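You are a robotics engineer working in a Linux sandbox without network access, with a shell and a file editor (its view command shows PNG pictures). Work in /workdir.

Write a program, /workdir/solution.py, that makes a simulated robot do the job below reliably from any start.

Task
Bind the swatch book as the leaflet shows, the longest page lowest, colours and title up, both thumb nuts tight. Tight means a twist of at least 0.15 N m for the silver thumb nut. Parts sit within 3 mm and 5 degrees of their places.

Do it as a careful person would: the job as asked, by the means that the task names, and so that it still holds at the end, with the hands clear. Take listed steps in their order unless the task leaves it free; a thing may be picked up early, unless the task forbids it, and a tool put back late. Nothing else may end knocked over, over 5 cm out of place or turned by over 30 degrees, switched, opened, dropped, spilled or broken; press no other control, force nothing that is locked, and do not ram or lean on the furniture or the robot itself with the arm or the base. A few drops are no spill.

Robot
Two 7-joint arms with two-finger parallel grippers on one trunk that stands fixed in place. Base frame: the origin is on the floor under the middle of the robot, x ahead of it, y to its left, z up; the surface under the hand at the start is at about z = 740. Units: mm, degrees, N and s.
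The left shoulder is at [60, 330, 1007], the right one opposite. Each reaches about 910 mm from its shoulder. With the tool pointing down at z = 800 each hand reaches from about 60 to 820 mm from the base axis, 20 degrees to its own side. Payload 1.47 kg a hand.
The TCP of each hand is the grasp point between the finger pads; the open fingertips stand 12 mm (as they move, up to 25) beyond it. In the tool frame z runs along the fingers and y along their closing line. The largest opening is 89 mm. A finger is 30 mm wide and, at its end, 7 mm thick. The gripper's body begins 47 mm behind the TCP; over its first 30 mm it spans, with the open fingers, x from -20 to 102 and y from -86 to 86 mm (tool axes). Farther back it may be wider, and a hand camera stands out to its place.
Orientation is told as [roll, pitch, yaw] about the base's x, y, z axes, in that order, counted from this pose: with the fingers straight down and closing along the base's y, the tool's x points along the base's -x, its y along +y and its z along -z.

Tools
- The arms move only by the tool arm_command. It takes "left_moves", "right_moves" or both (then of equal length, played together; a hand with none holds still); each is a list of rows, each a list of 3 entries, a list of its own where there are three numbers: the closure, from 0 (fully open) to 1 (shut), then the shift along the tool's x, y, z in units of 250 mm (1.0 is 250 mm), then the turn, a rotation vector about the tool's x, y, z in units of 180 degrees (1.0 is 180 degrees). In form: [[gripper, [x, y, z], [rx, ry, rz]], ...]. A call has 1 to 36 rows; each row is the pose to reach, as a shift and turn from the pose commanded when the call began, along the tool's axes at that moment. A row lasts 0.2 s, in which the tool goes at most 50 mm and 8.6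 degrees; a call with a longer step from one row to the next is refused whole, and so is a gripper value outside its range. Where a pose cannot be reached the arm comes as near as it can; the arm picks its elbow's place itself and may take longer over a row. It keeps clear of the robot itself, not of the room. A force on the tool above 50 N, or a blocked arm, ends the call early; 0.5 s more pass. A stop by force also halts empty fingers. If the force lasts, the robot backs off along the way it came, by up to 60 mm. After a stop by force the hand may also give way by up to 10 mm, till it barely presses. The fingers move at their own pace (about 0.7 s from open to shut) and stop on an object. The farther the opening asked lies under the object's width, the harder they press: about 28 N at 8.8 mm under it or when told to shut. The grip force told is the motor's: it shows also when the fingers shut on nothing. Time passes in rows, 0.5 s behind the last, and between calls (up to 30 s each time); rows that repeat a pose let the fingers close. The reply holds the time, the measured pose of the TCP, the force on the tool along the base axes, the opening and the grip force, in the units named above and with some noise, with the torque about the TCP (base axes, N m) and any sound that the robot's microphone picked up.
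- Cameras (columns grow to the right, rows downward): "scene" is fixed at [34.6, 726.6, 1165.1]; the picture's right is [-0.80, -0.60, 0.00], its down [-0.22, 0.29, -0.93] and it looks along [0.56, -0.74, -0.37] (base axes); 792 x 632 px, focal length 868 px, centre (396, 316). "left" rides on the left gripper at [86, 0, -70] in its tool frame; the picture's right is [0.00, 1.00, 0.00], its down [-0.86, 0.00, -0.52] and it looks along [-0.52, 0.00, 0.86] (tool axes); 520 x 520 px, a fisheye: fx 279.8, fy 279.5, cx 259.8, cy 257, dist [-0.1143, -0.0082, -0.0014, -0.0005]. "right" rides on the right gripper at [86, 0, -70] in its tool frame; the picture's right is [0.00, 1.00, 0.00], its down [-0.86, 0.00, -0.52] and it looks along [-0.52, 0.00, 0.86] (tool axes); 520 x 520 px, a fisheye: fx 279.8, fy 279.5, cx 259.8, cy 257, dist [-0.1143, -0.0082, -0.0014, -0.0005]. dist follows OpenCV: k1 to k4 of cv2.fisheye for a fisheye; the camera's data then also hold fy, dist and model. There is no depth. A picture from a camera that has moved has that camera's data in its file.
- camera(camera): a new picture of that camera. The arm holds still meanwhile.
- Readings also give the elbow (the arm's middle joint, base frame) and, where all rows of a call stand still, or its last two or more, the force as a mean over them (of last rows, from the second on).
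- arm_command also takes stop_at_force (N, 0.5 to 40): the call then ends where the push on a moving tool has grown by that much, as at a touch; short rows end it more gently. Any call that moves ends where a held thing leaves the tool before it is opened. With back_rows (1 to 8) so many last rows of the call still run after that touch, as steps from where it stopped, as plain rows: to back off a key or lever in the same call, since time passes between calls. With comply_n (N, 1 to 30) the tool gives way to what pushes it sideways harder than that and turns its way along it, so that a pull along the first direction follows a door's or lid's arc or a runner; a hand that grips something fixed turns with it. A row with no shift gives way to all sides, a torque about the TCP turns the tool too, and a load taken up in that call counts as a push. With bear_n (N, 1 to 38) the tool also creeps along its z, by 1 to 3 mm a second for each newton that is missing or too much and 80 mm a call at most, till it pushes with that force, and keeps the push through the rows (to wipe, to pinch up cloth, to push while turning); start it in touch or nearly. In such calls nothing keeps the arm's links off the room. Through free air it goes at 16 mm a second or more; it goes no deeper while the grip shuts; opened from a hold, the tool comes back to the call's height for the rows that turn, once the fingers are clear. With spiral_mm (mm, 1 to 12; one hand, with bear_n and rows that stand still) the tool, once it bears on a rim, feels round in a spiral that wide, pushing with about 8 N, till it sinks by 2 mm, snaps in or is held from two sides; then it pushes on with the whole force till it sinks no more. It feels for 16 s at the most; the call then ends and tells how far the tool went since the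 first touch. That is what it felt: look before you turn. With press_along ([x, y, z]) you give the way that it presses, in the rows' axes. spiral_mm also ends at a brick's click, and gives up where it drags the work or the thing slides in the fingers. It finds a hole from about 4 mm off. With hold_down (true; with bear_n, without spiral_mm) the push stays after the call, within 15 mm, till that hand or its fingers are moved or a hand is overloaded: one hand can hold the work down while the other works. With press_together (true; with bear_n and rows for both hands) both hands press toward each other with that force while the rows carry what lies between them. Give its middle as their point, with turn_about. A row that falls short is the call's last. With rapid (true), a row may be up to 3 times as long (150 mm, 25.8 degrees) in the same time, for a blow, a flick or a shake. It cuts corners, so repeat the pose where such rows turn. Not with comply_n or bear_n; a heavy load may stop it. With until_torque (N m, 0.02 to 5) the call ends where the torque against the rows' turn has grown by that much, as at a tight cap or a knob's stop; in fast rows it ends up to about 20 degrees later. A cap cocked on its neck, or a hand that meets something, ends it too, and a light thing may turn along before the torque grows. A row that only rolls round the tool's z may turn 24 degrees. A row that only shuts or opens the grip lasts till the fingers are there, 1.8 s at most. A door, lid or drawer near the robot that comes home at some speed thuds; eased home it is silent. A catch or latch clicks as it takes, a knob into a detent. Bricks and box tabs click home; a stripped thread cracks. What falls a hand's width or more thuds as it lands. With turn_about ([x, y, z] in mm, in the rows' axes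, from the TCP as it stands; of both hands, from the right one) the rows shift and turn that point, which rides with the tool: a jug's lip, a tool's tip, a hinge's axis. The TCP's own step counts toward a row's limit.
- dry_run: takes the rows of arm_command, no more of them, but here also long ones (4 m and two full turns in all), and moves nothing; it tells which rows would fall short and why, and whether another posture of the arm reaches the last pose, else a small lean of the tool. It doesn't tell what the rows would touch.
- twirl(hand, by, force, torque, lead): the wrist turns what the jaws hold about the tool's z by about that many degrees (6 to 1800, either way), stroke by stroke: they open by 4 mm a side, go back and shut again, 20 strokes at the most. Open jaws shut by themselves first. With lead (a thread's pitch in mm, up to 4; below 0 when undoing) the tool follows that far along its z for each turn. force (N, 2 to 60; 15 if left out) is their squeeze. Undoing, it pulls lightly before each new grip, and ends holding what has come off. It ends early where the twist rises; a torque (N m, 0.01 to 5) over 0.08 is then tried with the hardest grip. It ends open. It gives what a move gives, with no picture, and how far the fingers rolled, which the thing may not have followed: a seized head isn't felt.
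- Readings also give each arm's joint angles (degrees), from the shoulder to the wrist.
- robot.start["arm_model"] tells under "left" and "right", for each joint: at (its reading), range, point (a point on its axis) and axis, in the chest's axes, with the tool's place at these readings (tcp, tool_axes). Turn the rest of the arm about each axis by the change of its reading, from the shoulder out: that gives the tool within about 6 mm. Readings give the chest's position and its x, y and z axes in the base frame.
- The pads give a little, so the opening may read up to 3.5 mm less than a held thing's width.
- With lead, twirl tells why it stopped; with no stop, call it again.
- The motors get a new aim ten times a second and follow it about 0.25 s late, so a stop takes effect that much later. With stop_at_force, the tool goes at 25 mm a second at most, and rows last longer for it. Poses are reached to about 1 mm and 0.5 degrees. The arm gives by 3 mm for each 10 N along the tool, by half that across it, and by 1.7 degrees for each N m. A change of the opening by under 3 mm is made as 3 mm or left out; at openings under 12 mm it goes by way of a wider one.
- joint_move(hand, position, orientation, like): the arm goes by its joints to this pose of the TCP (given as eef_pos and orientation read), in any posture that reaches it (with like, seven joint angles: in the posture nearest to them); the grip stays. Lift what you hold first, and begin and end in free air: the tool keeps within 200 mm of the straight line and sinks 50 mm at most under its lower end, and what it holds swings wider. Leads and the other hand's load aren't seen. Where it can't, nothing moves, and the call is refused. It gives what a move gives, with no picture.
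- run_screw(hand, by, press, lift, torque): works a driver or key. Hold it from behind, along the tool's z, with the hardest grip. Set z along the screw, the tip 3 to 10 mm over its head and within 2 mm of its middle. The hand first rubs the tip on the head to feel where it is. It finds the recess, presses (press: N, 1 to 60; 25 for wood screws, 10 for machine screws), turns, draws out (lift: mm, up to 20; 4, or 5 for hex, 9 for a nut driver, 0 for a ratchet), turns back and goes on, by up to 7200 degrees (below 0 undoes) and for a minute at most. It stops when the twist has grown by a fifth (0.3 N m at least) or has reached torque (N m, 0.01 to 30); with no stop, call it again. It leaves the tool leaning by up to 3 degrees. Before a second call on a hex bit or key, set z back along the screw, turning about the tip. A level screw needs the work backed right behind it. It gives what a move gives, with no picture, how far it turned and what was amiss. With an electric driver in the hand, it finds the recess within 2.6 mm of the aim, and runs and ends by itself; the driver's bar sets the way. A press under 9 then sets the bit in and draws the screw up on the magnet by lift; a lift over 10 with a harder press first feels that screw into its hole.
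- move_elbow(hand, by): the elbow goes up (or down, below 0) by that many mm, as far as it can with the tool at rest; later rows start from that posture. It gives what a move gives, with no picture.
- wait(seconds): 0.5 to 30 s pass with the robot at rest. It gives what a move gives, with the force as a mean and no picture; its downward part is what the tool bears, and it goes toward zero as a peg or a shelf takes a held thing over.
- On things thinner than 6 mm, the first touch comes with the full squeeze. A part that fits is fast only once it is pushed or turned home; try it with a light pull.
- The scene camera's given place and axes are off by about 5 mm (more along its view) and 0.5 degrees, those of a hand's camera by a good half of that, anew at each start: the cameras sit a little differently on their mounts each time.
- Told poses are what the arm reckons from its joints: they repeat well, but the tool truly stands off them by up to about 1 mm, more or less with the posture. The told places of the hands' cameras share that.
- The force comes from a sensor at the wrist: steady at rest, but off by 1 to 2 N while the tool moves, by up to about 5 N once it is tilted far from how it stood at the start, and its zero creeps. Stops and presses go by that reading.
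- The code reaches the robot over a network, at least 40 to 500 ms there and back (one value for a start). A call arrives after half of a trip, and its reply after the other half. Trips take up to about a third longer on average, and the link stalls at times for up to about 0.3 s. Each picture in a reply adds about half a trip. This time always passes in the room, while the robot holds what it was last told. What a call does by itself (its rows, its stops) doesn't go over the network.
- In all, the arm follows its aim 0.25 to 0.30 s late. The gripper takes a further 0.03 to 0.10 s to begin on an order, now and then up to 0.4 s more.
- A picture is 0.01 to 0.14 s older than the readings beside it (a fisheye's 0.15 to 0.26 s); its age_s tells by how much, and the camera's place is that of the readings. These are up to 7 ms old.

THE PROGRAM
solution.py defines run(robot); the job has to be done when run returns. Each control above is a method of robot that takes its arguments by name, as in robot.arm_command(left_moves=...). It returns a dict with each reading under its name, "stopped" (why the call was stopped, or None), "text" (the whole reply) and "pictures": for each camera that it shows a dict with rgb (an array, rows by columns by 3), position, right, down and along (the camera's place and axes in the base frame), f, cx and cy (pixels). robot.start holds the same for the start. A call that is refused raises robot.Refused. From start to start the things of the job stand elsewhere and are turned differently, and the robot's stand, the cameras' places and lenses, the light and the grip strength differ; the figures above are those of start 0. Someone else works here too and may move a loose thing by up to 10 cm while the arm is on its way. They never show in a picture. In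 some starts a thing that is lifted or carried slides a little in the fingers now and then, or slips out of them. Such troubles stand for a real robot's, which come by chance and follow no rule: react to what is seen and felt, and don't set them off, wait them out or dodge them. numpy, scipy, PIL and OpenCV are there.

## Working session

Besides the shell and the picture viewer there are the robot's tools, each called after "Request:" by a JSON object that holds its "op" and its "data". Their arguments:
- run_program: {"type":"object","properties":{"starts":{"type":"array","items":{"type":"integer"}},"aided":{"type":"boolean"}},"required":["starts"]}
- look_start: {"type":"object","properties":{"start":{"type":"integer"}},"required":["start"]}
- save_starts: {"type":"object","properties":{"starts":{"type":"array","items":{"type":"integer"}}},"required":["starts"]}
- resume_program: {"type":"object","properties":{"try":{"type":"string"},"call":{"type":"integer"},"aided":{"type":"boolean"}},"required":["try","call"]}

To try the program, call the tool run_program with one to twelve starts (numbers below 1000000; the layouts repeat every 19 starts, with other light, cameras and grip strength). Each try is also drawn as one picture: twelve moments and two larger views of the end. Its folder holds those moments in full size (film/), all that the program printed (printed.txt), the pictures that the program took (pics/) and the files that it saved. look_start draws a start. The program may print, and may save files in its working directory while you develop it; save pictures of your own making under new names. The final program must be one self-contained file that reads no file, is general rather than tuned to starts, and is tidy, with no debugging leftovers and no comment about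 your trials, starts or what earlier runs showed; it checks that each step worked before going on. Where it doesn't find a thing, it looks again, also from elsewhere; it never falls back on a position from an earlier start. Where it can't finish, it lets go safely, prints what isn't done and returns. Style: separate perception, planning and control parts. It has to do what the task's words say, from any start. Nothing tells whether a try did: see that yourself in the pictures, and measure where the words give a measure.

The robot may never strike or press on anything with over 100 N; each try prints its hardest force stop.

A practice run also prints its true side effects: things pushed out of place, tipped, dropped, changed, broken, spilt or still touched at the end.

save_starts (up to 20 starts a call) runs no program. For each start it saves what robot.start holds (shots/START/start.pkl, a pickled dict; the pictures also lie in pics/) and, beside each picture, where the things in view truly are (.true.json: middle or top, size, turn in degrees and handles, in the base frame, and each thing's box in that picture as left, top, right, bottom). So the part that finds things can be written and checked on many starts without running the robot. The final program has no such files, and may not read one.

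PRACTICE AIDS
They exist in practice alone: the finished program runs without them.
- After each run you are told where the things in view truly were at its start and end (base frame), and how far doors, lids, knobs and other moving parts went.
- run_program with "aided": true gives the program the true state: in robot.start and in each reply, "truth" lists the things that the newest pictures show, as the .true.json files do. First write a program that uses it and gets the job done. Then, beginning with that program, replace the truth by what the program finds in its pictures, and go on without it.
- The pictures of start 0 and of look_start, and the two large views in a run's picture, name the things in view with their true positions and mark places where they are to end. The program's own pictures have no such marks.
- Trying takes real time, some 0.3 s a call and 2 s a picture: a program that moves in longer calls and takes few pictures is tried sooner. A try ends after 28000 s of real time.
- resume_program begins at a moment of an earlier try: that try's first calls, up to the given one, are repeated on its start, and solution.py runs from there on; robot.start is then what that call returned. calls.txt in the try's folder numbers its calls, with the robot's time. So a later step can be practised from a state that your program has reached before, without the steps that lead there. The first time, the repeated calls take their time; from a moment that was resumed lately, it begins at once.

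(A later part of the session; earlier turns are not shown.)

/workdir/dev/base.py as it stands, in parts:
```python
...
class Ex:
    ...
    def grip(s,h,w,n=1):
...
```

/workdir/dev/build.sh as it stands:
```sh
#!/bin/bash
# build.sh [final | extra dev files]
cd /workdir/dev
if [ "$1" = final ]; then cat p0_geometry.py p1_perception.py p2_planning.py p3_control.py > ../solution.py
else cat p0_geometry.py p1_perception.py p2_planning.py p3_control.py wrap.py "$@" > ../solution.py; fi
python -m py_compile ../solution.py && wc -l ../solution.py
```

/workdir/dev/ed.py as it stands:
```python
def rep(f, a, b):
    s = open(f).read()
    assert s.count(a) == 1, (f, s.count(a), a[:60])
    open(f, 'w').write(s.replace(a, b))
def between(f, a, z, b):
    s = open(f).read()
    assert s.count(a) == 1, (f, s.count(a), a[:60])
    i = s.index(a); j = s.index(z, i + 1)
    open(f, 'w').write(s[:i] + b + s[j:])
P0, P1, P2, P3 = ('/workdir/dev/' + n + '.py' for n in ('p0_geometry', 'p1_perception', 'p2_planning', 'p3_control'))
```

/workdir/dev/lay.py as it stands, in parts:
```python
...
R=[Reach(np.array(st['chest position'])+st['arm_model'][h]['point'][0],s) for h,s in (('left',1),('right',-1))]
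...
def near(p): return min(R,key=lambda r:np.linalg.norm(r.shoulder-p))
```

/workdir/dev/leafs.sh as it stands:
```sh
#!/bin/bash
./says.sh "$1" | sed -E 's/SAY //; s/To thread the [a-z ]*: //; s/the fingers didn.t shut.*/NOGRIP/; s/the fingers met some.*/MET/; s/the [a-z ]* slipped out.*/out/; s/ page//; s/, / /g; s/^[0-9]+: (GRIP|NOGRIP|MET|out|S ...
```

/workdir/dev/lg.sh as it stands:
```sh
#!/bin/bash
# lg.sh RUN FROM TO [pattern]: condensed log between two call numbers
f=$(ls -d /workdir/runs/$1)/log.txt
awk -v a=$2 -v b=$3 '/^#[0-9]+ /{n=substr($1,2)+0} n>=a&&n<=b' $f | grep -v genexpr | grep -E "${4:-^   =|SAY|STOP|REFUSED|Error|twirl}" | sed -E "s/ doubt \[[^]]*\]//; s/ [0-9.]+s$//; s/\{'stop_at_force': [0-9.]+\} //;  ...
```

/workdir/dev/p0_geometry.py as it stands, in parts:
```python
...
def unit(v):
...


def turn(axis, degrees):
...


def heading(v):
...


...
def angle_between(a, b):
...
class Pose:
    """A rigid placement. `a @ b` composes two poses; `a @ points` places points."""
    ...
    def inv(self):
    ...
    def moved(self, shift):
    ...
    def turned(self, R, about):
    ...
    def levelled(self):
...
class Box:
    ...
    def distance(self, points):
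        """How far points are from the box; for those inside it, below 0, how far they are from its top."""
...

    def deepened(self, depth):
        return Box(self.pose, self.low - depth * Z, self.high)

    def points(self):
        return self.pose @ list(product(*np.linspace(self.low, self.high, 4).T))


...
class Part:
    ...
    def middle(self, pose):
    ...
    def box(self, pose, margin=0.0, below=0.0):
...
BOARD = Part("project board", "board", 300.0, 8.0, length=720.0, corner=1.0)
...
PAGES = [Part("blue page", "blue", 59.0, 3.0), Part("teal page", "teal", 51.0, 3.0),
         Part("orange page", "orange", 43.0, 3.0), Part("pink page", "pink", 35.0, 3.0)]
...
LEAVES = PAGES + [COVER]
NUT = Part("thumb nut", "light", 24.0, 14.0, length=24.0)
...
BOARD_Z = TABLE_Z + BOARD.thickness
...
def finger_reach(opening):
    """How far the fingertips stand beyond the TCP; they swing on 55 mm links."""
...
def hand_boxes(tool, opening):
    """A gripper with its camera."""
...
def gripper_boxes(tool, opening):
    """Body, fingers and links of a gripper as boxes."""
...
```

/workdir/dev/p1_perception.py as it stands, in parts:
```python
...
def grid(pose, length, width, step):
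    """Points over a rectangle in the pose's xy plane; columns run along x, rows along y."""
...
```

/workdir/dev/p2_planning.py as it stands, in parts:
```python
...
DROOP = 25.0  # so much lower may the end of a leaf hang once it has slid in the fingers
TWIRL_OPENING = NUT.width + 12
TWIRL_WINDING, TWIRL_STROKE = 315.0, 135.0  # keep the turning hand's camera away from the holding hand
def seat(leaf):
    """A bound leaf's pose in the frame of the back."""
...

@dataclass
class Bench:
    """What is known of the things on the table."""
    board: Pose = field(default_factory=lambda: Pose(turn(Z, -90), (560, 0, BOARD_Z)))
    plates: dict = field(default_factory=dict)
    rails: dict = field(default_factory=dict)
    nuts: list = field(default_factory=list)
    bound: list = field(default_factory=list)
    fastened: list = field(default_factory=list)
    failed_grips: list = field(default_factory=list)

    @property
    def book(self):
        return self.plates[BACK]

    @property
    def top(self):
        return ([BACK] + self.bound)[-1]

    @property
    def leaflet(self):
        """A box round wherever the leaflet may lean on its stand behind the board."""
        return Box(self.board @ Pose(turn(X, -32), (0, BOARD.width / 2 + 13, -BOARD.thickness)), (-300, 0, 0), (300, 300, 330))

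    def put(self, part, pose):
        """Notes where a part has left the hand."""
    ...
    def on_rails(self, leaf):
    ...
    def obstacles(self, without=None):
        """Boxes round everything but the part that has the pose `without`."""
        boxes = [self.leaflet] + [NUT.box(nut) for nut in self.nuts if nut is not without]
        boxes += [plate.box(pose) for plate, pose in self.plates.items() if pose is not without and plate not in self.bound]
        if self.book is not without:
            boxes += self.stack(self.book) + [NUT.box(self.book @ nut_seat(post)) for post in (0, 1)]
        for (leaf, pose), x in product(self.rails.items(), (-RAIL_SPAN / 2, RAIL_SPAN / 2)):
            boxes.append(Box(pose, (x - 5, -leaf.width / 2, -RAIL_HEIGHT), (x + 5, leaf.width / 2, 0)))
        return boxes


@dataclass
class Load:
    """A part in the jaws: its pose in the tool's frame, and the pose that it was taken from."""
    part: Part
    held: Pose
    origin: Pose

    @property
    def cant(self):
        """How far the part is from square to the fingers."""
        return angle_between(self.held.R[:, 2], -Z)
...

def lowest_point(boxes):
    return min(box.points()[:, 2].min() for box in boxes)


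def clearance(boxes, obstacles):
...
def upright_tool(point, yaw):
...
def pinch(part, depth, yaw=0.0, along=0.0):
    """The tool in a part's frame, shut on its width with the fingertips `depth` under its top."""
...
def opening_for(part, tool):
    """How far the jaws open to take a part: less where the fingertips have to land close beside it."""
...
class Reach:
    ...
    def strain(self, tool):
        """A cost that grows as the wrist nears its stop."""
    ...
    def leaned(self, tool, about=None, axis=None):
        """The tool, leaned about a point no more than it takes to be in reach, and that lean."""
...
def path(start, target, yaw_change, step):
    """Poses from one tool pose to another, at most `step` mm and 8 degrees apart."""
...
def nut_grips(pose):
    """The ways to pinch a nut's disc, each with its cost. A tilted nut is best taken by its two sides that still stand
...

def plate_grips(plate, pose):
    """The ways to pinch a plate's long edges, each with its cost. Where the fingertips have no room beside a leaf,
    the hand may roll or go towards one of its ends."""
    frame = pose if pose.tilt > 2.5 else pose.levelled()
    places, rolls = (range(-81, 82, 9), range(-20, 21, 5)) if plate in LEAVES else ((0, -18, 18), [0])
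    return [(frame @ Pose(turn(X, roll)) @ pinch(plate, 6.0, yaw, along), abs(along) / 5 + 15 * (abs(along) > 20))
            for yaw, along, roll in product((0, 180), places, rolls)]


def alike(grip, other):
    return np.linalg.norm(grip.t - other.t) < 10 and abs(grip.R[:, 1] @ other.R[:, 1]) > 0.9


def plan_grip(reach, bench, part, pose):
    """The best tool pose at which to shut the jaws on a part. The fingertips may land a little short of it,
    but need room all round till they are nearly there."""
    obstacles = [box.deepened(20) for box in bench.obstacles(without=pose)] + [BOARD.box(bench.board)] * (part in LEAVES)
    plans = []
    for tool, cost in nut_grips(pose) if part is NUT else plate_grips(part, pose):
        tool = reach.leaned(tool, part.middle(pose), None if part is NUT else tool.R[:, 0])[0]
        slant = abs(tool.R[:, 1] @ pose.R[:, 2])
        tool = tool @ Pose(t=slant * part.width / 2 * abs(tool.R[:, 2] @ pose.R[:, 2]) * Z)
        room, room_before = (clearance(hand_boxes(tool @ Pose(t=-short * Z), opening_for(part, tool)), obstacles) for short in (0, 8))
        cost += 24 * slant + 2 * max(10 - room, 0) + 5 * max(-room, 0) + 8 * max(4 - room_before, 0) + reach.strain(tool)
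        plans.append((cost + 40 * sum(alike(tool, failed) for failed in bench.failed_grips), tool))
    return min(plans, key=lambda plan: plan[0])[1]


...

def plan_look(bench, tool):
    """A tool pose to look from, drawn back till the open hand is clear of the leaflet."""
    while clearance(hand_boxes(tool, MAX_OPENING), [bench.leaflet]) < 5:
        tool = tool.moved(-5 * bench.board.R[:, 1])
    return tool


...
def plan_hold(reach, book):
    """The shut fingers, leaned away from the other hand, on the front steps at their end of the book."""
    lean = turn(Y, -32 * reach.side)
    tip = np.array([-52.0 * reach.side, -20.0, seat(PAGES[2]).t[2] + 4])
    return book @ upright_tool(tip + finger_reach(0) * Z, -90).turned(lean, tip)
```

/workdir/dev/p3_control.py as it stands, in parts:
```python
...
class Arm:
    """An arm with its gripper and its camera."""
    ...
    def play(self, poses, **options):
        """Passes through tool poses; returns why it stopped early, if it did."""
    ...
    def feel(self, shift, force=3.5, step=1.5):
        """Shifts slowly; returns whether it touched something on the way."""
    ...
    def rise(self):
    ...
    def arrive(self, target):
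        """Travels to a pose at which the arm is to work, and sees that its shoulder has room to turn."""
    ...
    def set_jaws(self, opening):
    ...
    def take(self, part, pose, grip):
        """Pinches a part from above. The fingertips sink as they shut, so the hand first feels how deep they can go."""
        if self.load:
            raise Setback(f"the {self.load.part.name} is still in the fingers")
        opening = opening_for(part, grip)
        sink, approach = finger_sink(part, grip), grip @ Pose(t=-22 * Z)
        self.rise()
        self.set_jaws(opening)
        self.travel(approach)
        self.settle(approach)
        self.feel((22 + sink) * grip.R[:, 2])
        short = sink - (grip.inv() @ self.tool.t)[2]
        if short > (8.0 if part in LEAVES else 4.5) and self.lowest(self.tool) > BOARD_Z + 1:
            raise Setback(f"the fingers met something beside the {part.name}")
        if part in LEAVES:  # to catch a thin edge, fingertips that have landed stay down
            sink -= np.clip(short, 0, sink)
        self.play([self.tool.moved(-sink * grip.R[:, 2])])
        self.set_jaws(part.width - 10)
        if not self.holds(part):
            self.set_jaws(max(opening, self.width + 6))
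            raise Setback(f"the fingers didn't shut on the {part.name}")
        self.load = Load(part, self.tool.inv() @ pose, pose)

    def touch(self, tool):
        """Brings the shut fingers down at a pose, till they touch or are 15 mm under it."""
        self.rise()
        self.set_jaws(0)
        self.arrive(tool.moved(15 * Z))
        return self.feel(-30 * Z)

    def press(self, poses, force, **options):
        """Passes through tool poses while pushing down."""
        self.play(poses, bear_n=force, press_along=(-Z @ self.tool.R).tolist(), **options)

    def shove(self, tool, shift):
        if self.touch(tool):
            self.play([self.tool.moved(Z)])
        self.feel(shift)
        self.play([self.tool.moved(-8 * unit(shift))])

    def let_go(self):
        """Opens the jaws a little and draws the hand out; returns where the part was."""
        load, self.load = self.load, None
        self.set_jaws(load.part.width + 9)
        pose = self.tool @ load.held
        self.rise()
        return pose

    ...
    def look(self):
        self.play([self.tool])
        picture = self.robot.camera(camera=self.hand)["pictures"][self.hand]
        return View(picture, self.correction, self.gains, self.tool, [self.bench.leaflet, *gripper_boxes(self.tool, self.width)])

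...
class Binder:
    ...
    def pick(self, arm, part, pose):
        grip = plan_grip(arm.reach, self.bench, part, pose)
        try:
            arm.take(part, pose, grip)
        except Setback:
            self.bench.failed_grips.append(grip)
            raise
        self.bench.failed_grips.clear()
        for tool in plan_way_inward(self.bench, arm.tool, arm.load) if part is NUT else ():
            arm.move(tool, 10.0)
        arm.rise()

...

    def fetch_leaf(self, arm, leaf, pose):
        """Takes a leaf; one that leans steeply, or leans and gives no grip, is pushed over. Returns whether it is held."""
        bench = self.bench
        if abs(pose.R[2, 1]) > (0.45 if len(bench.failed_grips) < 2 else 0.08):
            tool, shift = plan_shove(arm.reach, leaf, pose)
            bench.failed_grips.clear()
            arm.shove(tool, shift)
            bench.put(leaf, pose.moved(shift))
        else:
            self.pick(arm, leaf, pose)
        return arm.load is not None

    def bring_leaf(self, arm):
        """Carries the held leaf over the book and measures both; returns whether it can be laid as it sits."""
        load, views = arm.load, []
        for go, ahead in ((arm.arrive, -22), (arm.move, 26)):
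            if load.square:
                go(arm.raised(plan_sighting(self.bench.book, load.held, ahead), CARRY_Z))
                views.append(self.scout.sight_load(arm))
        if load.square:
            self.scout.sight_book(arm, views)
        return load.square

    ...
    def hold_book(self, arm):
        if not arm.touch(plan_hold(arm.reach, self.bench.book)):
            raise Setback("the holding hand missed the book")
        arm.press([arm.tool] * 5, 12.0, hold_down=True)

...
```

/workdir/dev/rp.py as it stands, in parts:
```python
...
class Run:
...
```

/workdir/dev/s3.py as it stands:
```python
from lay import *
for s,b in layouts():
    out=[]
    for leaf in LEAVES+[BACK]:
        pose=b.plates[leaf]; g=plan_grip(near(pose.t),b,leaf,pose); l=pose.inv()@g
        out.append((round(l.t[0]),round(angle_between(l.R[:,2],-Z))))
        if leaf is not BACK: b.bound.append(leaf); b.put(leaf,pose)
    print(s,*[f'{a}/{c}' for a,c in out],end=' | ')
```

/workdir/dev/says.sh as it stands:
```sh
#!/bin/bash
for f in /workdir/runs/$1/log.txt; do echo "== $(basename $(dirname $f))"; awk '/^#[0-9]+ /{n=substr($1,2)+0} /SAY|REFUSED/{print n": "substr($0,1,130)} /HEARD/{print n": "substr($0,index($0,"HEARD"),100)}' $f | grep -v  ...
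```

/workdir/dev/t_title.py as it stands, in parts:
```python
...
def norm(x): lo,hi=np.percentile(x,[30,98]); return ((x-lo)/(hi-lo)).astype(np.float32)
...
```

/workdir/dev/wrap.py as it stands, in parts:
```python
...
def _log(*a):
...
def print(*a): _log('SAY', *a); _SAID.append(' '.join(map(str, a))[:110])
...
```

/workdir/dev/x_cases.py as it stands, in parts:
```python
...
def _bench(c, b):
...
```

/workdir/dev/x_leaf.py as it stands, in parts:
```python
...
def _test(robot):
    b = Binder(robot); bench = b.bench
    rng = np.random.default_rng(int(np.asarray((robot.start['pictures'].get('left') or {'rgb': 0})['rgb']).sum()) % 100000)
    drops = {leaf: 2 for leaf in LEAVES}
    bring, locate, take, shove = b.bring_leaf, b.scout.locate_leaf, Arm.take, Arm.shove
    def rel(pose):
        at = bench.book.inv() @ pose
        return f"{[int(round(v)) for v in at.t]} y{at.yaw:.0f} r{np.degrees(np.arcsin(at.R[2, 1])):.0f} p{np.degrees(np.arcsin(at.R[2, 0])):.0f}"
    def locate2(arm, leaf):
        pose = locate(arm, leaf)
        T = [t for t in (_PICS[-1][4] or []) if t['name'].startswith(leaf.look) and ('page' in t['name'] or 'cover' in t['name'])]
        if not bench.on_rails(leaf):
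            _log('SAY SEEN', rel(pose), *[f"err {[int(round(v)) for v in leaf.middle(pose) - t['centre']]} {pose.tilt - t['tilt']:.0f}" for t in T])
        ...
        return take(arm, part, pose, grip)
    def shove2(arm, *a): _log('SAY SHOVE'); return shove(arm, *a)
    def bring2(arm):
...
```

```bash
cd /workdir/dev && cat > a.py <<'E'
from ed import *
between(P2,'def plate_grips','def alike','''def plate_grips(plate, pose):
    """The ways to pinch a plate's long edges, each with its cost. The jaws shut either along its face or level.
    Where the fingertips have no room beside a leaf, the hand may go towards one of its ends."""
    level = pose @ Pose(turn(X, -heading(pose.R[2, :0:-1])))
    frames = [pose, level] if pose.tilt > 2.5 else [pose.levelled()]
    places = range(-81, 82, 9) if plate in LEAVES else (0, -18, 18)
    return [(frame @ pinch(plate, 6.0, yaw, along), np.interp(abs(along), (0, 18, 27, 63, 81), (0, 4, 20, 28, 60)))
            for frame, yaw, along in product(frames, (0, 180), places)]


''')
between(P2,'def plan_grip','def plan_look','''def plan_grip(reach, bench, part, pose, shift=0 * X):
    """The best tool pose at which to shut the jaws on a part, if it were shifted, and its cost. The fingertips may
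    land a little short of it, best both alike, but need room all round till they are nearly there."""
    obstacles, plans = bench.columns(without=pose) + [BOARD.box(bench.board)] * (part in LEAVES), []
    pose = pose.moved(shift)
    for tool, cost in nut_grips(pose) if part is NUT else plate_grips(part, pose):
        tool = reach.leaned(tool, part.middle(pose), None if part is NUT else tool.R[:, 0])[0]
        slant = abs(tool.R[:, 1] @ pose.R[:, 2])
        tool = tool @ Pose(t=slant * part.width / 2 * abs(tool.R[:, 2] @ pose.R[:, 2]) * Z)
        room, room_before = (clearance(hand_boxes(tool @ Pose(t=-short * Z), opening_for(part, tool)), obstacles) for short in (0, 8))
        cost += 2 * max(10 - room, 0) + (5 + 120 * abs(tool.R[2, 1])) * max(-room, 0) + 8 * max(4 - room_before, 0)
        cost += 24 * slant + reach.strain(tool) + 40 * sum(alike(tool, failed) for failed in bench.failed_grips)
        plans.append((tool, cost))
    return min(plans, key=lambda plan: plan[1])


def fingertips_at(reach, point, yaw, lean=np.eye(3)):
    """The tool pose that has the shut fingertips at a point, with their width along a yaw."""
    tools = [upright_tool(point + finger_reach(0) * Z, yaw + half_turn).turned(lean, point) for half_turn in (0, 180)]
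    return reach.leaned(min(tools, key=reach.strain), point)[0]


def plan_topple(reach, leaf, pose):
    """The push that brings a steep leaf down from what it leans on."""
    upward = np.sign(pose.R[2, 1]) * pose.R[:, 1]
    way = -unit(upward * (1, 1, 0))
    tool = fingertips_at(reach, pose.t + leaf.width / 2 * upward - 13 * way, pose.yaw, turn(np.cross(Z, way), 20))
    return Push(tool.moved(-15 * Z), leaf.width / 2 * way)


def plan_slide(reach, bench, leaf, pose, shift):
    """The push that slides a leaf lengthwise, and a cost for what the fingers or the leaf might meet."""
    obstacles, way, plans = bench.columns(without=pose), unit(shift), []
    end = np.sign(way @ pose.R[:, 0]) * leaf.length / 2
    for across in np.linspace(-0.5, 0.5, 9) * (leaf.width + 12):
        edge = pose @ [(-end, np.clip(across + side, -leaf.width / 2, leaf.width / 2), 0) for side in (-10, 10)]
        tip = pose @ (-end, across, 0) - (RUN_UP + 7) * way
        tool = fingertips_at(reach, np.append(tip[:2], max(edge[:, 2].max() - 7, BOARD_Z - 2)), pose.yaw + 90)
        swept = [box for step in path(tool, tool.moved(shift + RUN_UP * way), 0.0, 15.0) + [tool] for box in hand_boxes(step, 0)]
        plans.append((Push(tool, shift), abs(across) / 3 + 6 * max(3 - clearance(swept, obstacles), 0)))
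    push, cost = min(plans, key=lambda plan: plan[1])
    front = grid((pose @ Pose(t=end * X)).moved(shift / 2), np.linalg.norm(shift), leaf.width, 4.0)
    rammed = any(box.distance(front).min() < -2 for box in bench.obstacles(without=pose))
    return push, cost + np.linalg.norm(shift) / 5 + 30 * rammed


def plan_push(reach, bench, leaf, pose):
    """The push that a fallen leaf needs before it can be taken, or None."""
    if abs(pose.R[2, 1]) > 0.45:
        return plan_topple(reach, leaf, pose)
    plans = [(None, plan_grip(reach, bench, leaf, pose)[1] + 30 * len(bench.failed_grips))]
    for shift in np.outer((-50, -35, -20, 20, 35, 50), pose.levelled().R[:, 0]):
        push, cost = plan_slide(reach, bench, leaf, pose, shift)
        plans.append((push, 25 + cost + plan_grip(reach, bench, leaf, pose, shift)[1]))
    return min(plans, key=lambda plan: plan[1])[0]


''')
rep(P2,'''def lowest_point(boxes):''','''@dataclass
class Push:
    """The tool pose from which the shut fingers push a leaf, and how far that is to go."""
    tool: Pose
    shift: np.ndarray


def lowest_point(boxes):''')
rep(P2,'''TWIRL_OPENING = NUT''','''RUN_UP = 7.0  # between the fingers and a leaf that they are about to push
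TWIRL_OPENING = NUT''')
rep(P2,'''        return boxes


@dataclass
class Load:''','''        return boxes

    def columns(self, without):
        """The obstacles as fingers that come from above meet them: with no room underneath."""
        return [Box(box.pose, box.low - 20 * Z, box.high) for box in self.obstacles(without)]

    def decoys(self):
        """What to leave out of the pictures: the leaflet shows the same parts."""
        return [self.leaflet] if self.plates else []


@dataclass
class Load:''')
between(P0,'    def deepened','    def points','')
rep(P2,'seat(PAGES[2]).t[2] + 4])','seat(PAGES[2]).t[2] - 11])')
between(P3,'    def touch(self','    def let_go','''    def touch(self, tool):
        """Brings the shut fingers down to a pose; returns whether they touched something before."""
        self.rise()
        self.set_jaws(0)
        self.arrive(tool.moved(30 * Z))
        return self.feel(-30 * Z)

    def push(self, plan):
        if self.touch(plan.tool):
            self.play([self.tool.moved(0.8 * Z)])
        run_up = RUN_UP * unit(plan.shift)
        self.feel(run_up + plan.shift, 5.0)
        self.play([self.tool.moved(-run_up)])

''')
rep(P3,'''        arm.press([arm.tool] * 5, 12.0, hold_down=True)''','''        arm.play([arm.tool] * 5, bear_n=12.0, press_along=(-Z @ arm.tool.R).tolist(), hold_down=True)''')
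rep(P3,'[self.bench.leaflet, *gripper_boxes(self.tool, self.width)])','self.bench.decoys() + gripper_boxes(self.tool, self.width))')
rep(P3,'grip = plan_grip(arm.reach, self.bench, part, pose)','grip, _ = plan_grip(arm.reach, self.bench, part, pose)')
between(P3,'    def fetch_leaf','    def bring_leaf','''    def fetch_leaf(self, arm, leaf, pose):
        """Takes a leaf, or pushes it to where it can be taken; returns whether it is held."""
        bench = self.bench
        push = None if bench.on_rails(leaf) else plan_push(arm.reach, bench, leaf, pose)
        if push:
            bench.failed_grips.clear()
            arm.push(push)
            bench.put(leaf, pose.moved(push.shift))
        else:
            self.pick(arm, leaf, pose)
        return push is None

''')
rep(P3,'''        if part in LEAVES:  # to catch a thin edge, fingertips that have landed stay down
            sink -= np.clip(short, 0, sink)
        self.play([self.tool.moved(-sink * grip.R[:, 2])])
''','''        if part in LEAVES:  # to catch a thin edge, fingertips that have landed stay nearly down
            sink -= np.clip(short, 0, sink / 2)
        self.play([self.tool.moved(-sink * grip.R[:, 2])])
''')
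E
python a.py && cat > s2.py <<'E'
from lay import *
exec(open('x_cases.py').read())
def desc(b,leaf,pose,shift=0*X):
    g,cost=plan_grip(near(pose.t),b,leaf,pose,shift); l=pose.moved(shift).inv()@g
    return f"al {l.t[0]:.0f} sl {angle_between(l.R[:,2],-Z):.0f} c {cost:.0f}"
for c in _CASES:
    b=_bench(c,Bench()); leaf=LEAVES[c['leaf']]; pose=b.plates[leaf]; reach=near(pose.t); at=b.book.inv()@pose
    print(c['name'],c['call'],leaf.look,at.t.round(),'r',round(np.degrees(np.arcsin(pose.R[2,1]))),desc(b,leaf,pose),end=' ')
    for i in range(2):
        t0=time.time(); p=plan_push(reach,b,leaf,pose)
        if p: l=pose.inv()@p.tool; print('| push',round(p.shift@pose.R[:,0]),'across',round((pose.levelled().inv()@p.tool.t)[1]),desc(b,leaf,pose,p.shift),end=' '); break
        print('| grip',end=' '); b.failed_grips.append(plan_grip(reach,b,leaf,pose)[0])
    print(f'{time.time()-t0:.1f}s')
E
python s2.py; sed -i 's/g=plan_grip(near(pose.t),b,leaf,pose)/g=plan_grip(near(pose.t),b,leaf,pose)[0]/' s3.py; python s3.py | tr '|' '\n' | grep -v " 0/0 0/0 0/0 0/0 0/0 0/0"
```

```text
033_start2 142 blue [-117.   77.    4.] r 13 al 9 sl 13 c 40 | grip | push 20 across 0 al -0 sl 13 c 46 1.4s
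033_start0 252 teal [ 31. -30.   5.] r 17 al 72 sl 17 c 88 | grip | push -50 across -30 al -81 sl 17 c 98 1.3s
033_start0 308 teal [ 31. -58.  -1.] r 7 al 72 sl 7 c 91 | grip | push 20 across 0 al 63 sl 7 c 75 1.3s
033_start15 193 teal [14. 49.  2.] r -14 al 81 sl 14 c 137 | push 50 across 8 al 36 sl 14 c 70 1.4s
033_start15 258 teal [15. 56. -0.] r -7 al 0 sl 0 c 146 | push 50 across 0 al 36 sl 7 c 65 1.3s
033_start20 490 black [10. 47.  1.] r -17 al -0 sl 17 c 315 | push -50 across 8 al -81 sl 17 c 113 1.4s
033_start5 597 black [ 13. -42.   3.] r 18 al 81 sl 18 c 180 | push -50 across -14 al -63 sl 18 c 64 1.3s
033_start5 678 black [ 13. -45.  -1.] r 7 al 81 sl 7 c 134 | push 50 across -15 al 36 sl 7 c 66 1.3s
033_start7 232 teal [12. 49.  1.] r -13 al 0 sl 13 c 186 | push 35 across 8 al 54 sl 13 c 77 1.3s
033_start7 336 teal [10. 65. -3.] r -1 al -0 sl 1 c 170 | push 35 across 0 al 54 sl 1 c 68 0.8s
027_start15 166 teal [ 86. -39.   4.] r 19 al 18 sl 19 c 70 | grip | grip 1.4s
027_start17 501 teal [168. -70.   4.] r -16 al -36 sl 16 c 65 | grip | push -35 across 0 al -18 sl 16 c 46 1.4s
027_start7 177 teal [147. -63.   4.] r -20 al -45 sl 20 c 80 | grip | push -35 across 15 al -9 sl 20 c 103 1.3s
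027_start5 150 blue [-19.  52.   1.] r -7 al 9 sl 0 c 91 | push -35 across 9 al -45 sl 7 c 56 1.4s
 1 0/0 0/0 0/0 0/0 0/4 0/0 
 2 0/0 0/0 0/0 0/0 9/17 0/0 
 6 0/0 0/0 0/0 0/0 0/0 18/0 
 16 0/0 0/0 0/0 0/0 0/1 0/0 
 
```

```bash
cd /workdir/dev && cat > a.py <<'E'
from ed import *
rep(P0,'''    @property
    def tilt(self):''','''    @property
    def roll(self):
        return float(np.degrees(np.arctan2(self.R[2, 1], self.R[2, 2])))

    @property
    def tilt(self):''')
rep(P2,'''    level = pose @ Pose(turn(X, -heading(pose.R[2, :0:-1])))
    frames = [pose, level] if''','''    frames = [pose, pose @ Pose(turn(X, -pose.roll))] if''')
rep(P2,'abs(pose.R[2, 1]) > 0.45','abs(pose.roll) > 27')
rep(P2,'np.sign(pose.R[2, 1]) * pose.R[:, 1]','np.sign(pose.roll) * pose.R[:, 1]')
rep(P2,'(-50, -35, -20, 20, 35, 50)','(-65, -50, -35, -20, 20, 35, 50, 65)')
E
python a.py && python s2.py | cut -c1-110 | tail -9 && python - <<'E'
s=open('x_leaf.py').read()
s=s.replace("Arm.take, Arm.shove","Arm.take, Arm.push").replace("def shove2(arm, *a): _log('SAY SHOVE'); return shove(arm, *a)","def shove2(arm, p): _log('SAY SHOVE', *[round(v) for v in (p.shift @ bench.book.R)[:2]]); return shove(arm, p)")
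open('x_leaf.py','w').write(s)
E
./build.sh x_leaf.py
```

```text
033_start20 490 black [10. 47.  1.] r -17 al -0 sl 17 c 315 | push -65 across 8 al -63 sl 17 c 85 1.9s
033_start5 597 black [ 13. -42.   3.] r 18 al 81 sl 18 c 180 | push -50 across -14 al -63 sl 18 c 64 1.7s
033_start5 678 black [ 13. -45.  -1.] r 7 al 81 sl 7 c 134 | push 50 across -15 al 36 sl 7 c 66 1.8s
033_start7 232 teal [12. 49.  1.] r -13 al 0 sl 13 c 186 | push 35 across 8 al 54 sl 13 c 77 1.7s
033_start7 336 teal [10. 65. -3.] r -1 al -0 sl 1 c 170 | push 35 across 0 al 54 sl 1 c 68 1.0s
027_start15 166 teal [ 86. -39.   4.] r 19 al 18 sl 19 c 70 | grip | grip 1.8s
027_start17 501 teal [168. -70.   4.] r -16 al -36 sl 16 c 65 | grip | push -35 across 0 al -18 sl 16 c 46 1.8
027_start7 177 teal [147. -63.   4.] r -20 al -45 sl 20 c 80 | grip | push -35 across 15 al -9 sl 20 c 103 1.7
027_start5 150 blue [-19.  52.   1.] r -7 al 9 sl 0 c 91 | push -35 across 9 al -45 sl 7 c 56 1.7s
1999 ../solution.py
```

Request:
{"op": "run_program", "data": {"starts": [0,5,7,11,15,20], "aided": true}}

```text
start 0: the program ran to its end; ended at 1305 s after 760 calls; force stops 0; side effects: none; picture: runs/037_start0/film.png
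truly, at the start (base frame, mm): blue swatch page middle [612.0, 275.0, 760.0], turned -80.0 degrees; teal swatch page middle [512.0, -142.0, 760.0], turned -85.0 degrees; orange swatch page middle [601.0, -130.0, 760.0], turned -81.0 degrees; pink swatch page middle [523.0, 263.0, 760.0], turned -84.0 degrees; black book cover middle [680.0, -119.0, 761.0], turned -83.0 degrees; silver thumb nut middle [671.0, 306.0, 755.0], turned -129.0 degrees; silver thumb nut middle [395.0, 175.0, 748.0], turned 153.0 degrees; swatch book back middle [576.0, 68.0, 763.0], turned -82.0 degrees; grey project board middle [569.0, 67.0, 749.0], turned -82.0 degrees
truly, at the end (base frame, mm): blue swatch page middle [579.0, 65.0, 755.0], turned -84.0 degrees; teal swatch page middle [583.0, 65.0, 758.0], turned -83.0 degrees; orange swatch page middle [587.0, 66.0, 761.0], turned -83.0 degrees; pink swatch page middle [591.0, 66.0, 764.0], turned -84.0 degrees; black book cover middle [517.0, -140.0, 761.0], turned -86.0 degrees; silver thumb nut middle [671.0, 306.0, 755.0], turned -129.0 degrees; silver thumb nut middle [394.0, 175.0, 748.0], turned 153.0 degrees
Not done: thread the cover; tighten the  [760 calls, 1304.7 s, real 1733]

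start 5: the program ran to its end; ended at 1237 s after 796 calls; force stops 0; side effects: none; picture: runs/037_start5/film.png
truly, at the start (base frame, mm): blue swatch page middle [579.0, 269.0, 760.0], turned -81.0 degrees; teal swatch page middle [477.0, -148.0, 760.0], turned -86.0 degrees; orange swatch page middle [566.0, -136.0, 760.0], turned -82.0 degrees; pink swatch page middle [490.0, 257.0, 760.0], turned -85.0 degrees; black book cover middle [645.0, -126.0, 761.0], turned -84.0 degrees; silver thumb nut middle [411.0, 135.0, 755.0], turned 150.0 degrees; silver thumb nut middle [366.0, 211.0, 755.0], turned 165.0 degrees; swatch book back middle [542.0, 62.0, 763.0], turned -83.0 degrees; grey project board middle [535.0, 61.0, 749.0], turned -83.0 degrees
truly, at the end (base frame, mm): blue swatch page middle [528.0, 59.0, 755.0], turned -77.0 degrees; teal swatch page middle [532.0, 59.0, 758.0], turned -77.0 degrees; orange swatch page middle [537.0, 60.0, 761.0], turned -76.0 degrees; pink swatch page middle [541.0, 61.0, 764.0], turned -77.0 degrees; black book cover middle [586.0, 7.0, 753.0], turned -76.0 degrees
Not done: thread the cover; tighten the  [796 calls, 1236.7 s, real 1714]

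start 7: the program ran to its end; ended at 1145 s after 683 calls; force stops 0; side effects: none; picture: runs/037_start7/film.png
truly, at the start (base frame, mm): blue swatch page middle [534.0, 173.0, 760.0], turned -92.0 degrees; teal swatch page middle [348.0, -214.0, 760.0], turned -97.0 degrees; orange swatch page middle [438.0, -221.0, 760.0], turned -93.0 degrees; pink swatch page middle [444.0, 180.0, 760.0], turned -96.0 degrees; black book cover middle [518.0, -227.0, 761.0], turned -95.0 degrees; silver thumb nut middle [310.0, 245.0, 750.0], turned 119.0 degrees; silver thumb nut middle [308.0, -29.0, 755.0], turned -154.0 degrees; swatch book back middle [455.0, -21.0, 763.0], turned -94.0 degrees; grey project board middle [448.0, -21.0, 749.0], turned -94.0 degrees; swatch book leaflet middle [732.0, -78.0, 873.0], turned -96.0 degrees
truly, at the end (base frame, mm): blue swatch page middle [466.0, 47.0, 755.0], turned -97.0 degrees; teal swatch page middle [470.0, 46.0, 758.0], turned -97.0 degrees; orange swatch page middle [474.0, 46.0, 761.0], turned -97.0 degrees; pink swatch page middle [428.0, 56.0, 756.0], turned -94.0 degrees; black book cover middle [518.0, -227.0, 761.0], turned -95.0 degrees; silver thumb nut middle [310.0, 245.0, 750.0], turned 119.0 degrees; silver thumb nut middle [308.0, -29.0, 755.0], turned -154.0 degrees
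Not done: thread the pink page; thread t [683 calls, 1144.8 s, real 1598]

start 11: the program ran to its end; ended at 1106 s after 625 calls; force stops 0; side effects: none; picture: runs/037_start11/film.png
truly, at the start (base frame, mm): blue swatch page middle [716.0, 106.0, 760.0], turned -98.0 degrees; teal swatch page middle [496.0, -262.0, 760.0], turned -103.0 degrees; orange swatch page middle [584.0, -277.0, 760.0], turned -99.0 degrees; pink swatch page middle [628.0, 121.0, 760.0], turned -102.0 degrees; black book cover middle [663.0, -291.0, 761.0], turned -101.0 degrees; silver thumb nut middle [509.0, 9.0, 755.0], turned -111.0 degrees; silver thumb nut middle [756.0, -12.0, 755.0], turned 108.0 degrees; swatch book back middle [620.0, -81.0, 763.0], turned -100.0 degrees; grey project board middle [613.0, -79.0, 749.0], turned -100.0 degrees
truly, at the end (base frame, mm): blue swatch page middle [628.0, -81.0, 755.0], turned -101.0 degrees; teal swatch page middle [632.0, -82.0, 758.0], turned -101.0 degrees; orange swatch page middle [637.0, -83.0, 761.0], turned -101.0 degrees; pink swatch page middle [641.0, -83.0, 764.0], turned -101.0 degrees; black book cover middle [645.0, -85.0, 768.0], turned -101.0 degrees; silver thumb nut middle [509.0, 9.0, 755.0], turned -111.0 degrees; silver thumb nut middle [756.0, -12.0, 755.0], turned 108.0 degrees; beech feed block middle [707.0, 697.0, 765.0], turned -97.0 degrees; black hand wheel middle [817.0, 663.0, 782.0], turned -110.0 degrees; black bearing clamp middle [701.0, 779.0, 748.0], turned -96.0 degrees; silver bearing block middle [709.0, 829.0, 759.0], turned -99.0 degrees
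The swatch book is bound. [625 calls, 1106.2 s, real 1534]

start 15: the program ran to its end; ended at 925 s after 591 calls; force stops 0; side effects: none; picture: runs/037_start15/film.png
truly, at the start (base frame, mm): blue swatch page middle [524.0, 214.0, 760.0], turned -86.0 degrees; teal swatch page middle [383.0, -191.0, 760.0], turned -91.0 degrees; orange swatch page middle [473.0, -188.0, 760.0], turned -87.0 degrees; pink swatch page middle [434.0, 211.0, 760.0], turned -90.0 degrees; black book cover middle [553.0, -185.0, 761.0], turned -89.0 degrees; silver thumb nut middle [372.0, 290.0, 755.0], turned 37.0 degrees; silver thumb nut middle [388.0, 71.0, 755.0], turned 26.0 degrees; swatch book back middle [467.0, 12.0, 763.0], turned -88.0 degrees; grey project board middle [461.0, 12.0, 749.0], turned -88.0 degrees; swatch book leaflet middle [750.0, 34.0, 873.0], turned -87.0 degrees
truly, at the end (base frame, mm): blue swatch page middle [472.0, 12.0, 755.0], turned -88.0 degrees; teal swatch page middle [476.0, 12.0, 758.0], turned -87.0 degrees; orange swatch page middle [479.0, 12.0, 761.0], turned -88.0 degrees; pink swatch page middle [484.0, 12.0, 764.0], turned -88.0 degrees; black book cover middle [488.0, 13.0, 768.0], turned -88.0 degrees; silver thumb nut middle [372.0, 290.0, 755.0], turned 37.0 degrees; silver thumb nut middle [387.0, 71.0, 755.0], turned 26.0 degrees; black hand wheel middle [510.0, 780.0, 782.0], turned -99.0 degrees; beech feed block middle [394.0, 791.0, 765.0], turned -85.0 degrees; parts rest middle [506.0, 870.0, 751.0], turned -88.0 degrees; black bearing clamp middle [371.0, 871.0, 748.0], turned -85.0 degrees; white bed plate middle [528.0, 896.0, 765.0], turned 2.0 degrees
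The swatch book is bound. [591 calls, 924.8 s, real 1286]

start 20: the program ran to its end; ended at 1339 s after 681 calls; force stops 0; side effects: none; picture: runs/037_start20/film.png
truly, at the start (base frame, mm): blue swatch page middle [646.0, 297.0, 760.0], turned -75.0 degrees; teal swatch page middle [582.0, -128.0, 760.0], turned -80.0 degrees; orange swatch page middle [670.0, -108.0, 760.0], turned -76.0 degrees; pink swatch page middle [558.0, 277.0, 760.0], turned -79.0 degrees; black book cover middle [748.0, -90.0, 761.0], turned -78.0 degrees; silver thumb nut middle [682.0, 185.0, 755.0], turned -13.0 degrees; silver thumb nut middle [518.0, 216.0, 755.0], turned -160.0 degrees; swatch book back middle [628.0, 88.0, 763.0], turned -77.0 degrees; grey project board middle [621.0, 86.0, 749.0], turned -77.0 degrees
truly, at the end (base frame, mm): blue swatch page middle [627.0, 86.0, 755.0], turned -76.0 degrees; teal swatch page middle [631.0, 87.0, 758.0], turned -76.0 degrees; orange swatch page middle [635.0, 88.0, 761.0], turned -76.0 degrees; pink swatch page middle [639.0, 89.0, 764.0], turned -76.0 degrees; black book cover middle [644.0, 91.0, 768.0], turned -76.0 degrees; silver thumb nut middle [780.0, 213.0, 747.0], turned -22.0 degrees; silver thumb nut middle [518.0, 216.0, 755.0], turned -160.0 degrees
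The swatch book is bound. [681 calls, 1338.3 s, real 1752]
```

```bash
cd /workdir/dev && ./leafs.sh '037*' | grep -v -E '^  [a-z]+\|[^|]*\|GRIP [^|]*$' | cut -c1-330
```

```text
037_start0
  blue|109 [-12 -6 15] y-1 r27 p-0|SHOVE -1 -29|133 [-12 -12 3] y-0 r-1 p0|GRIP 0 1 0
  teal|186 [12 -2 17] y0 r28 p-0|SHOVE 0 -25|210 [12 -8 6] y0 r-1 p0|GRIP 0 1 0
  teal|231 [-12 34 17] y-0 r-55 p0|SHOVE 0 25|245 [-12 51 3] y-0 r-13 p0|SHOVE -35 0|259 [-45 54 2] y-0 r-12 p0|GRIP -54 12 0
  orange
  pink|429 [-11 -22 7] y-0 r18 p-0|GRIP 0 0 18|out|489 [103 43 6] y-2 r-46 p0|SHOVE 1 13|503 [103 53 -1] y-8 r1 p-0|GRIP 0 1 0
  cover|526 [58 45 7] y-6 r-47 p0|SHOVE 1 13|541 [58 45 7] y-5 r-47 p0|SHOVE 1 13|555 [58 45 6] y-5 r-46 p0|SHOVE 1 13|569 [58 45 6] y-5 r-46 p0|SHOVE 1 13|579: the left arm fell short|581: While recovering: the left arm fell short|591 [58 46 6] y-5 r-46 p0|SHOVE 1 13|605 [58 45 6] y-5 r-46 p0|SHOVE 1 13|619 [58 46 6] y-5 r-46 p
037_start11
  blue|87 [-13 35 15] y0 r-44 p0|SHOVE 0 29|101 [-13 53 0] y0 r-7 p0|SHOVE 50 0|124 [-13 53 0] y0 r-7 p0|GRIP 0 0 7
  blue|147 [2 40 13] y-0 r-37 p0|SHOVE 0 29|161 [2 52 0] y0 r-7 p0|SHOVE 35 0|183 [5 52 0] y-0 r-7 p0|SHOVE 50 0|205 [5 52 0] y-0 r-7 p0|SHOVE 50 0|228 [17 53 0] y-0 r-7 p0|SHOVE 20 0|243 [36 55 0] y-1 r-7 p0|GRIP 63 7 0
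  orange|393 [13 3 19] y-0 r31 p0|SHOVE 0 -21|416 [14 -4 9] y-0 r-0 p0|GRIP 0 0 0
037_start15
  orange|246 [12 3 18] y-0 r30 p0|SHOVE 0 -21|269 [12 -4 8] y0 r-1 p-0|GRIP 0 1 0
  orange|292 [-1 9 19] y-0 r34 p-0|SHOVE 0 -21|305 [0 -17 18] y0 r28 p-0|SHOVE 0 -21|326 [0 -17 8] y-1 r0 p-0|GRIP 0 0 0|343: the book isn't where it was
037_start20
  blue|97 [-12 35 15] y-0 r-44 p0|SHOVE 0 29|112 [-12 53 0] y0 r-8 p-0|GRIP 0 0 8|NOGRIP|132 [-12 47 -1] y1 r-8 p-0|SHOVE -50 0|147 [-61 51 0] y1 r-7 p-0|GRIP -54 7 0
  blue|189 [-63 -4 19] y-4 r27 p-3|GRIP -36 0 27|221: the book isn't where it was
  teal|292 [66 -32 5] y-2 r19 p0|GRIP 36 19 0|NOGRIP|311 [66 -34 4] y-3 r18 p-0|GRIP 36 18 0
  orange|396 [14 5 18] y0 r32 p-0|SHOVE 0 -21|419 [14 -5 8] y1 r-1 p-0|GRIP 0 1 0
  orange|440 [1 1 17] y1 r28 p-0|SHOVE 0 -21|463 [1 -3 7] y1 r-0 p-0|GRIP 0 1 0
  cover|641 [135 -56 4] y-4 r-32 p-0|SHOVE 1 13|656 [135 -52 -2] y-1 r0 p-0|GRIP -9 0 0
037_start5
  blue|116 [-38 2 18] y6 r31 p-0|SHOVE 3 -29|131 [-34 -31 4] y13 r-1 p-0|GRIP -63 1 0|164: the book isn't where it was|out|224 [-1 4 3] y-0 r-0 p-1
  cover|513 [13 44 6] y-0 r-50 p0|SHOVE 0 13|527 [14 48 1] y0 r-18 p0 err [0 0 0] 4|SHOVE 65 0|551 [13 47 -1] y0 r-16 p-0|SHOVE 65 0|568 [78 49 -3] y0 r-0 p-0|GRIP 27 0 0
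  cover|589 [64 46 6] y-2 r-39 p0|SHOVE 0 13|604 [64 46 6] y-2 r-39 p0|SHOVE 0 13|619 [64 46 5] y-2 r-39 p-0|SHOVE 0 13|633 [64 46 5] y-2 r-38 p-0|SHOVE 0 13|647 [64 46 5] y-2 r-38 p-0|SHOVE 0 13|661 [64 46 5] y-1 r-38 p-0|SHOVE 0 13|675 [64 46 5] y-1 r-37 p-0|SHOVE 0 13|689 [64 46 5] y-1 r-37 p0|SHOVE 0 13|703 [64 47 5] y-1 r-3
037_start7
  blue|116 [7 -1 16] y0 r30 p0|SHOVE 0 -29|140 [7 -15 2] y0 r-1 p-0|GRIP 0 1 0|out|163 [12 34 15] y1 r-44 p-0|SHOVE -1 29|177 [11 52 -1] y1 r-7 p0|SHOVE 35 1|193 [46 55 -1] y1 r-7 p0|GRIP 54 7 0
  orange|388 [12 5 19] y-0 r33 p0|SHOVE 0 -21|402 [12 -10 8] y-3 r0 p1|GRIP 0 1 0
  pink|486 [-6 -18 9] y-0 r19 p0|SHOVE -65 1|510 [-17 -17 10] y-0 r19 p-0|GRIP -81 19 0|MET|529 [-17 -18 9] y-1 r20 p0|SHOVE -50 1|545 [-72 -16 9] y-1 r18 p-0|GRIP -27 18 0|MET|561 [-73 -16 9] y-1 r18 p0|GRIP -45 18 0|MET|578 [-72 -16 10] y-1 r18 p0|SHOVE -65 2|599 [-70 -28 5] y3 r17 p2|GRIP -27 17 2|MET|614 [-69 -28 5] y3 r17 p
```

```bash
cd /workdir/dev && f() { W=215 ./lg.sh $1 $2 $3 'feel|push' | sed 's/<shove2<fetch_leaf//; s/J \[.*\] {/{/; s/{.stop_at_force.: //' | grep -v "arrive\|set_jaws" | cut -c1-190; echo; }; f 037_start11 101 118; f 037_start11 161 178; f 037_start11 205 222;  f 037_start7 486 504; f 037_start7 529 540; f 037_start0 526 536; python - <<'E'
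from rp import *
r=Run('037_start20'); last=None
for n,h,who,p,T in r.pics:
    c=sorted(tuple(t['centre']) for t in T or [] if 'thumb' in t['name'] and t['centre'][0]>600)
    if c and c!=last: print(n,c); last=c
r=Run('037_start7'); last=None
for n,h,who,p,T in r.pics:
    c=sorted(tuple(t['centre']) for t in T or [] if 'blue' in t['name'])
    if n>470 and c and c!=last: print(n,c); last=c
E
```

```text
#105 t187 r 20 feel<touch<push pos [696.5 9.1 773.1] rpy [2.1 -2.6 -9.6] w 0.0 F [-1.5 -0.6 1.6] J [18 66 21 49 -22 64 -134]
#106 t189 r 20 feel<push pos [695.9 2.7 773.2] rpy [2.0 -2.6 -9.6] w 0.0 F [-0.9 -1.3 1.5] J [17 65 21 51 -22 63 -134] STOP stopped in row 6
#107 t190 r 1 push pos [696.9 10.2 773.2] rpy [2.0 -2.6 -9.6] w 0.0 F [-0.4 -1.7 2.0] J [18 66 21 48 -22 64 -134]

#165 t301 r 20 feel<touch<push pos [693.9 -5.9 772.5] rpy [0.5 -1.0 -10.1] w 0.0 F [-0.7 -0.5 2.0] J [17 66 22 49 -22 66 -134]
#166 t303 r 20 feel<push pos [692.4 -16.2 772.6] rpy [0.4 -0.9 -10.2] w 0.0 F [-2.0 -0.5 3.5] J [15 64 22 52 -22 65 -134] STOP stopped in row 8
#167 t304 r 1 push pos [693.3 -9.9 772.5] rpy [0.3 -1.0 -10.1] w 0.0 F [-0.9 -3.0 3.6] J [16 65 22 50 -22 66 -134]

#209 t388 r 20 feel<touch<push pos [694.5 -8.6 772.6] rpy [0.6 -0.9 -9.8] w 0.0 F [-0.5 -0.5 2.8] J [16 66 23 49 -23 66 -134]
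#210 t392 r 20 feel<push pos [690.9 -27.4 772.7] rpy [0.5 -0.8 -9.9] w 0.0 F [-1.3 0.2 3.3] J [13 62 23 56 -23 63 -135] STOP stopped in row 14
#211 t393 r 1 push pos [691.9 -21.0 772.4] rpy [0.3 -0.8 -9.8] w 0.0 F [-1.6 -2.4 3.4] J [14 63 23 54 -23 65 -134]

#490 t793 r 20 feel<touch<push pos [430.2 -100.6 784.0] rpy [0.0 -0.1 -6.2] w 0.0 F [0.4 0.5 -0.2] J [6 13 24 136 -10 32 -134]
#491 t797 r 20 feel<push pos [432.4 -80.3 786.3] rpy [0.1 -0.2 -6.2] w 0.0 F [0.4 0.7 1.9] J [8 15 24 133 -11 33 -131] STOP stopped in row 15
#492 t798 r 1 push pos [431.6 -86.4 785.6] rpy [0.1 0.1 -6.0] w 0.0 F [0.6 2.5 3.3] J [7 14 24 133 -11 33 -132]

#533 t871 r 20 feel<touch<push pos [430.7 -88.6 783.6] rpy [-0.2 0.2 -6.1] w 0.0 F [0.4 0.3 -0.3] J [-8 18 40 133 -20 34 -125]
#534 t876 r 20 feel<push pos [433.4 -58.6 783.2] rpy [-0.2 0.2 -6.0] w 0.0 F [0.4 0.2 -0.3] J [-3 21 39 129 -23 36 -121]
#535 t880 r 18 feel<push pos [436.5 -31.7 784.1] rpy [-0.2 0.2 -6.0] w 0.0 F [0.4 -0.2 -0.5] J [0 24 38 124 -24 38 -118]
#536 t881 r 1 push pos [435.7 -38.7 784.1] rpy [-0.1 0.2 -6.0] w 0.0 F [0.2 0.3 -0.3] J [-1 23 38 126 -24 37 -119]

#531 t916 l 20 feel<touch<push pos [618.2 16.3 800.7] rpy [18.3 1.1 91.9] w 0.0 F [0.4 0.6 1.3] J [15 64 25 47 -12 86 -56] STOP stopped in row 8
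#532 t917 l 1 push pos [618.1 16.0 801.7] rpy [18.3 1.2 91.9] w 0.0 F [0.5 0.5 0.7] J [15 64 25 47 -12 86 -56]
#533 t920 l 14 feel<push pos [634.5 16.9 801.4] rpy [18.1 0.8 91.9] w 0.0 F [0.2 0.6 0.1] J [21 76 21 21 -11 98 -59]
#534 t921 l 1 push pos [628.2 17.4 802.2] rpy [18.1 0.8 91.8] w 0.0 F [0.6 0.3 0.5] J [18 68 19 38 -8 90 -58]

5 [(682.0, 185.0, 755.0)]
109 [(696.0, 189.0, 755.0)]
129 [(780.0, 213.0, 747.0)]
474 [(456.0, -19.0, 755.0)]
497 [(457.0, -8.0, 755.0)]
542 [(465.0, 46.0, 755.0)]
641 [(466.0, 47.0, 755.0)]
```

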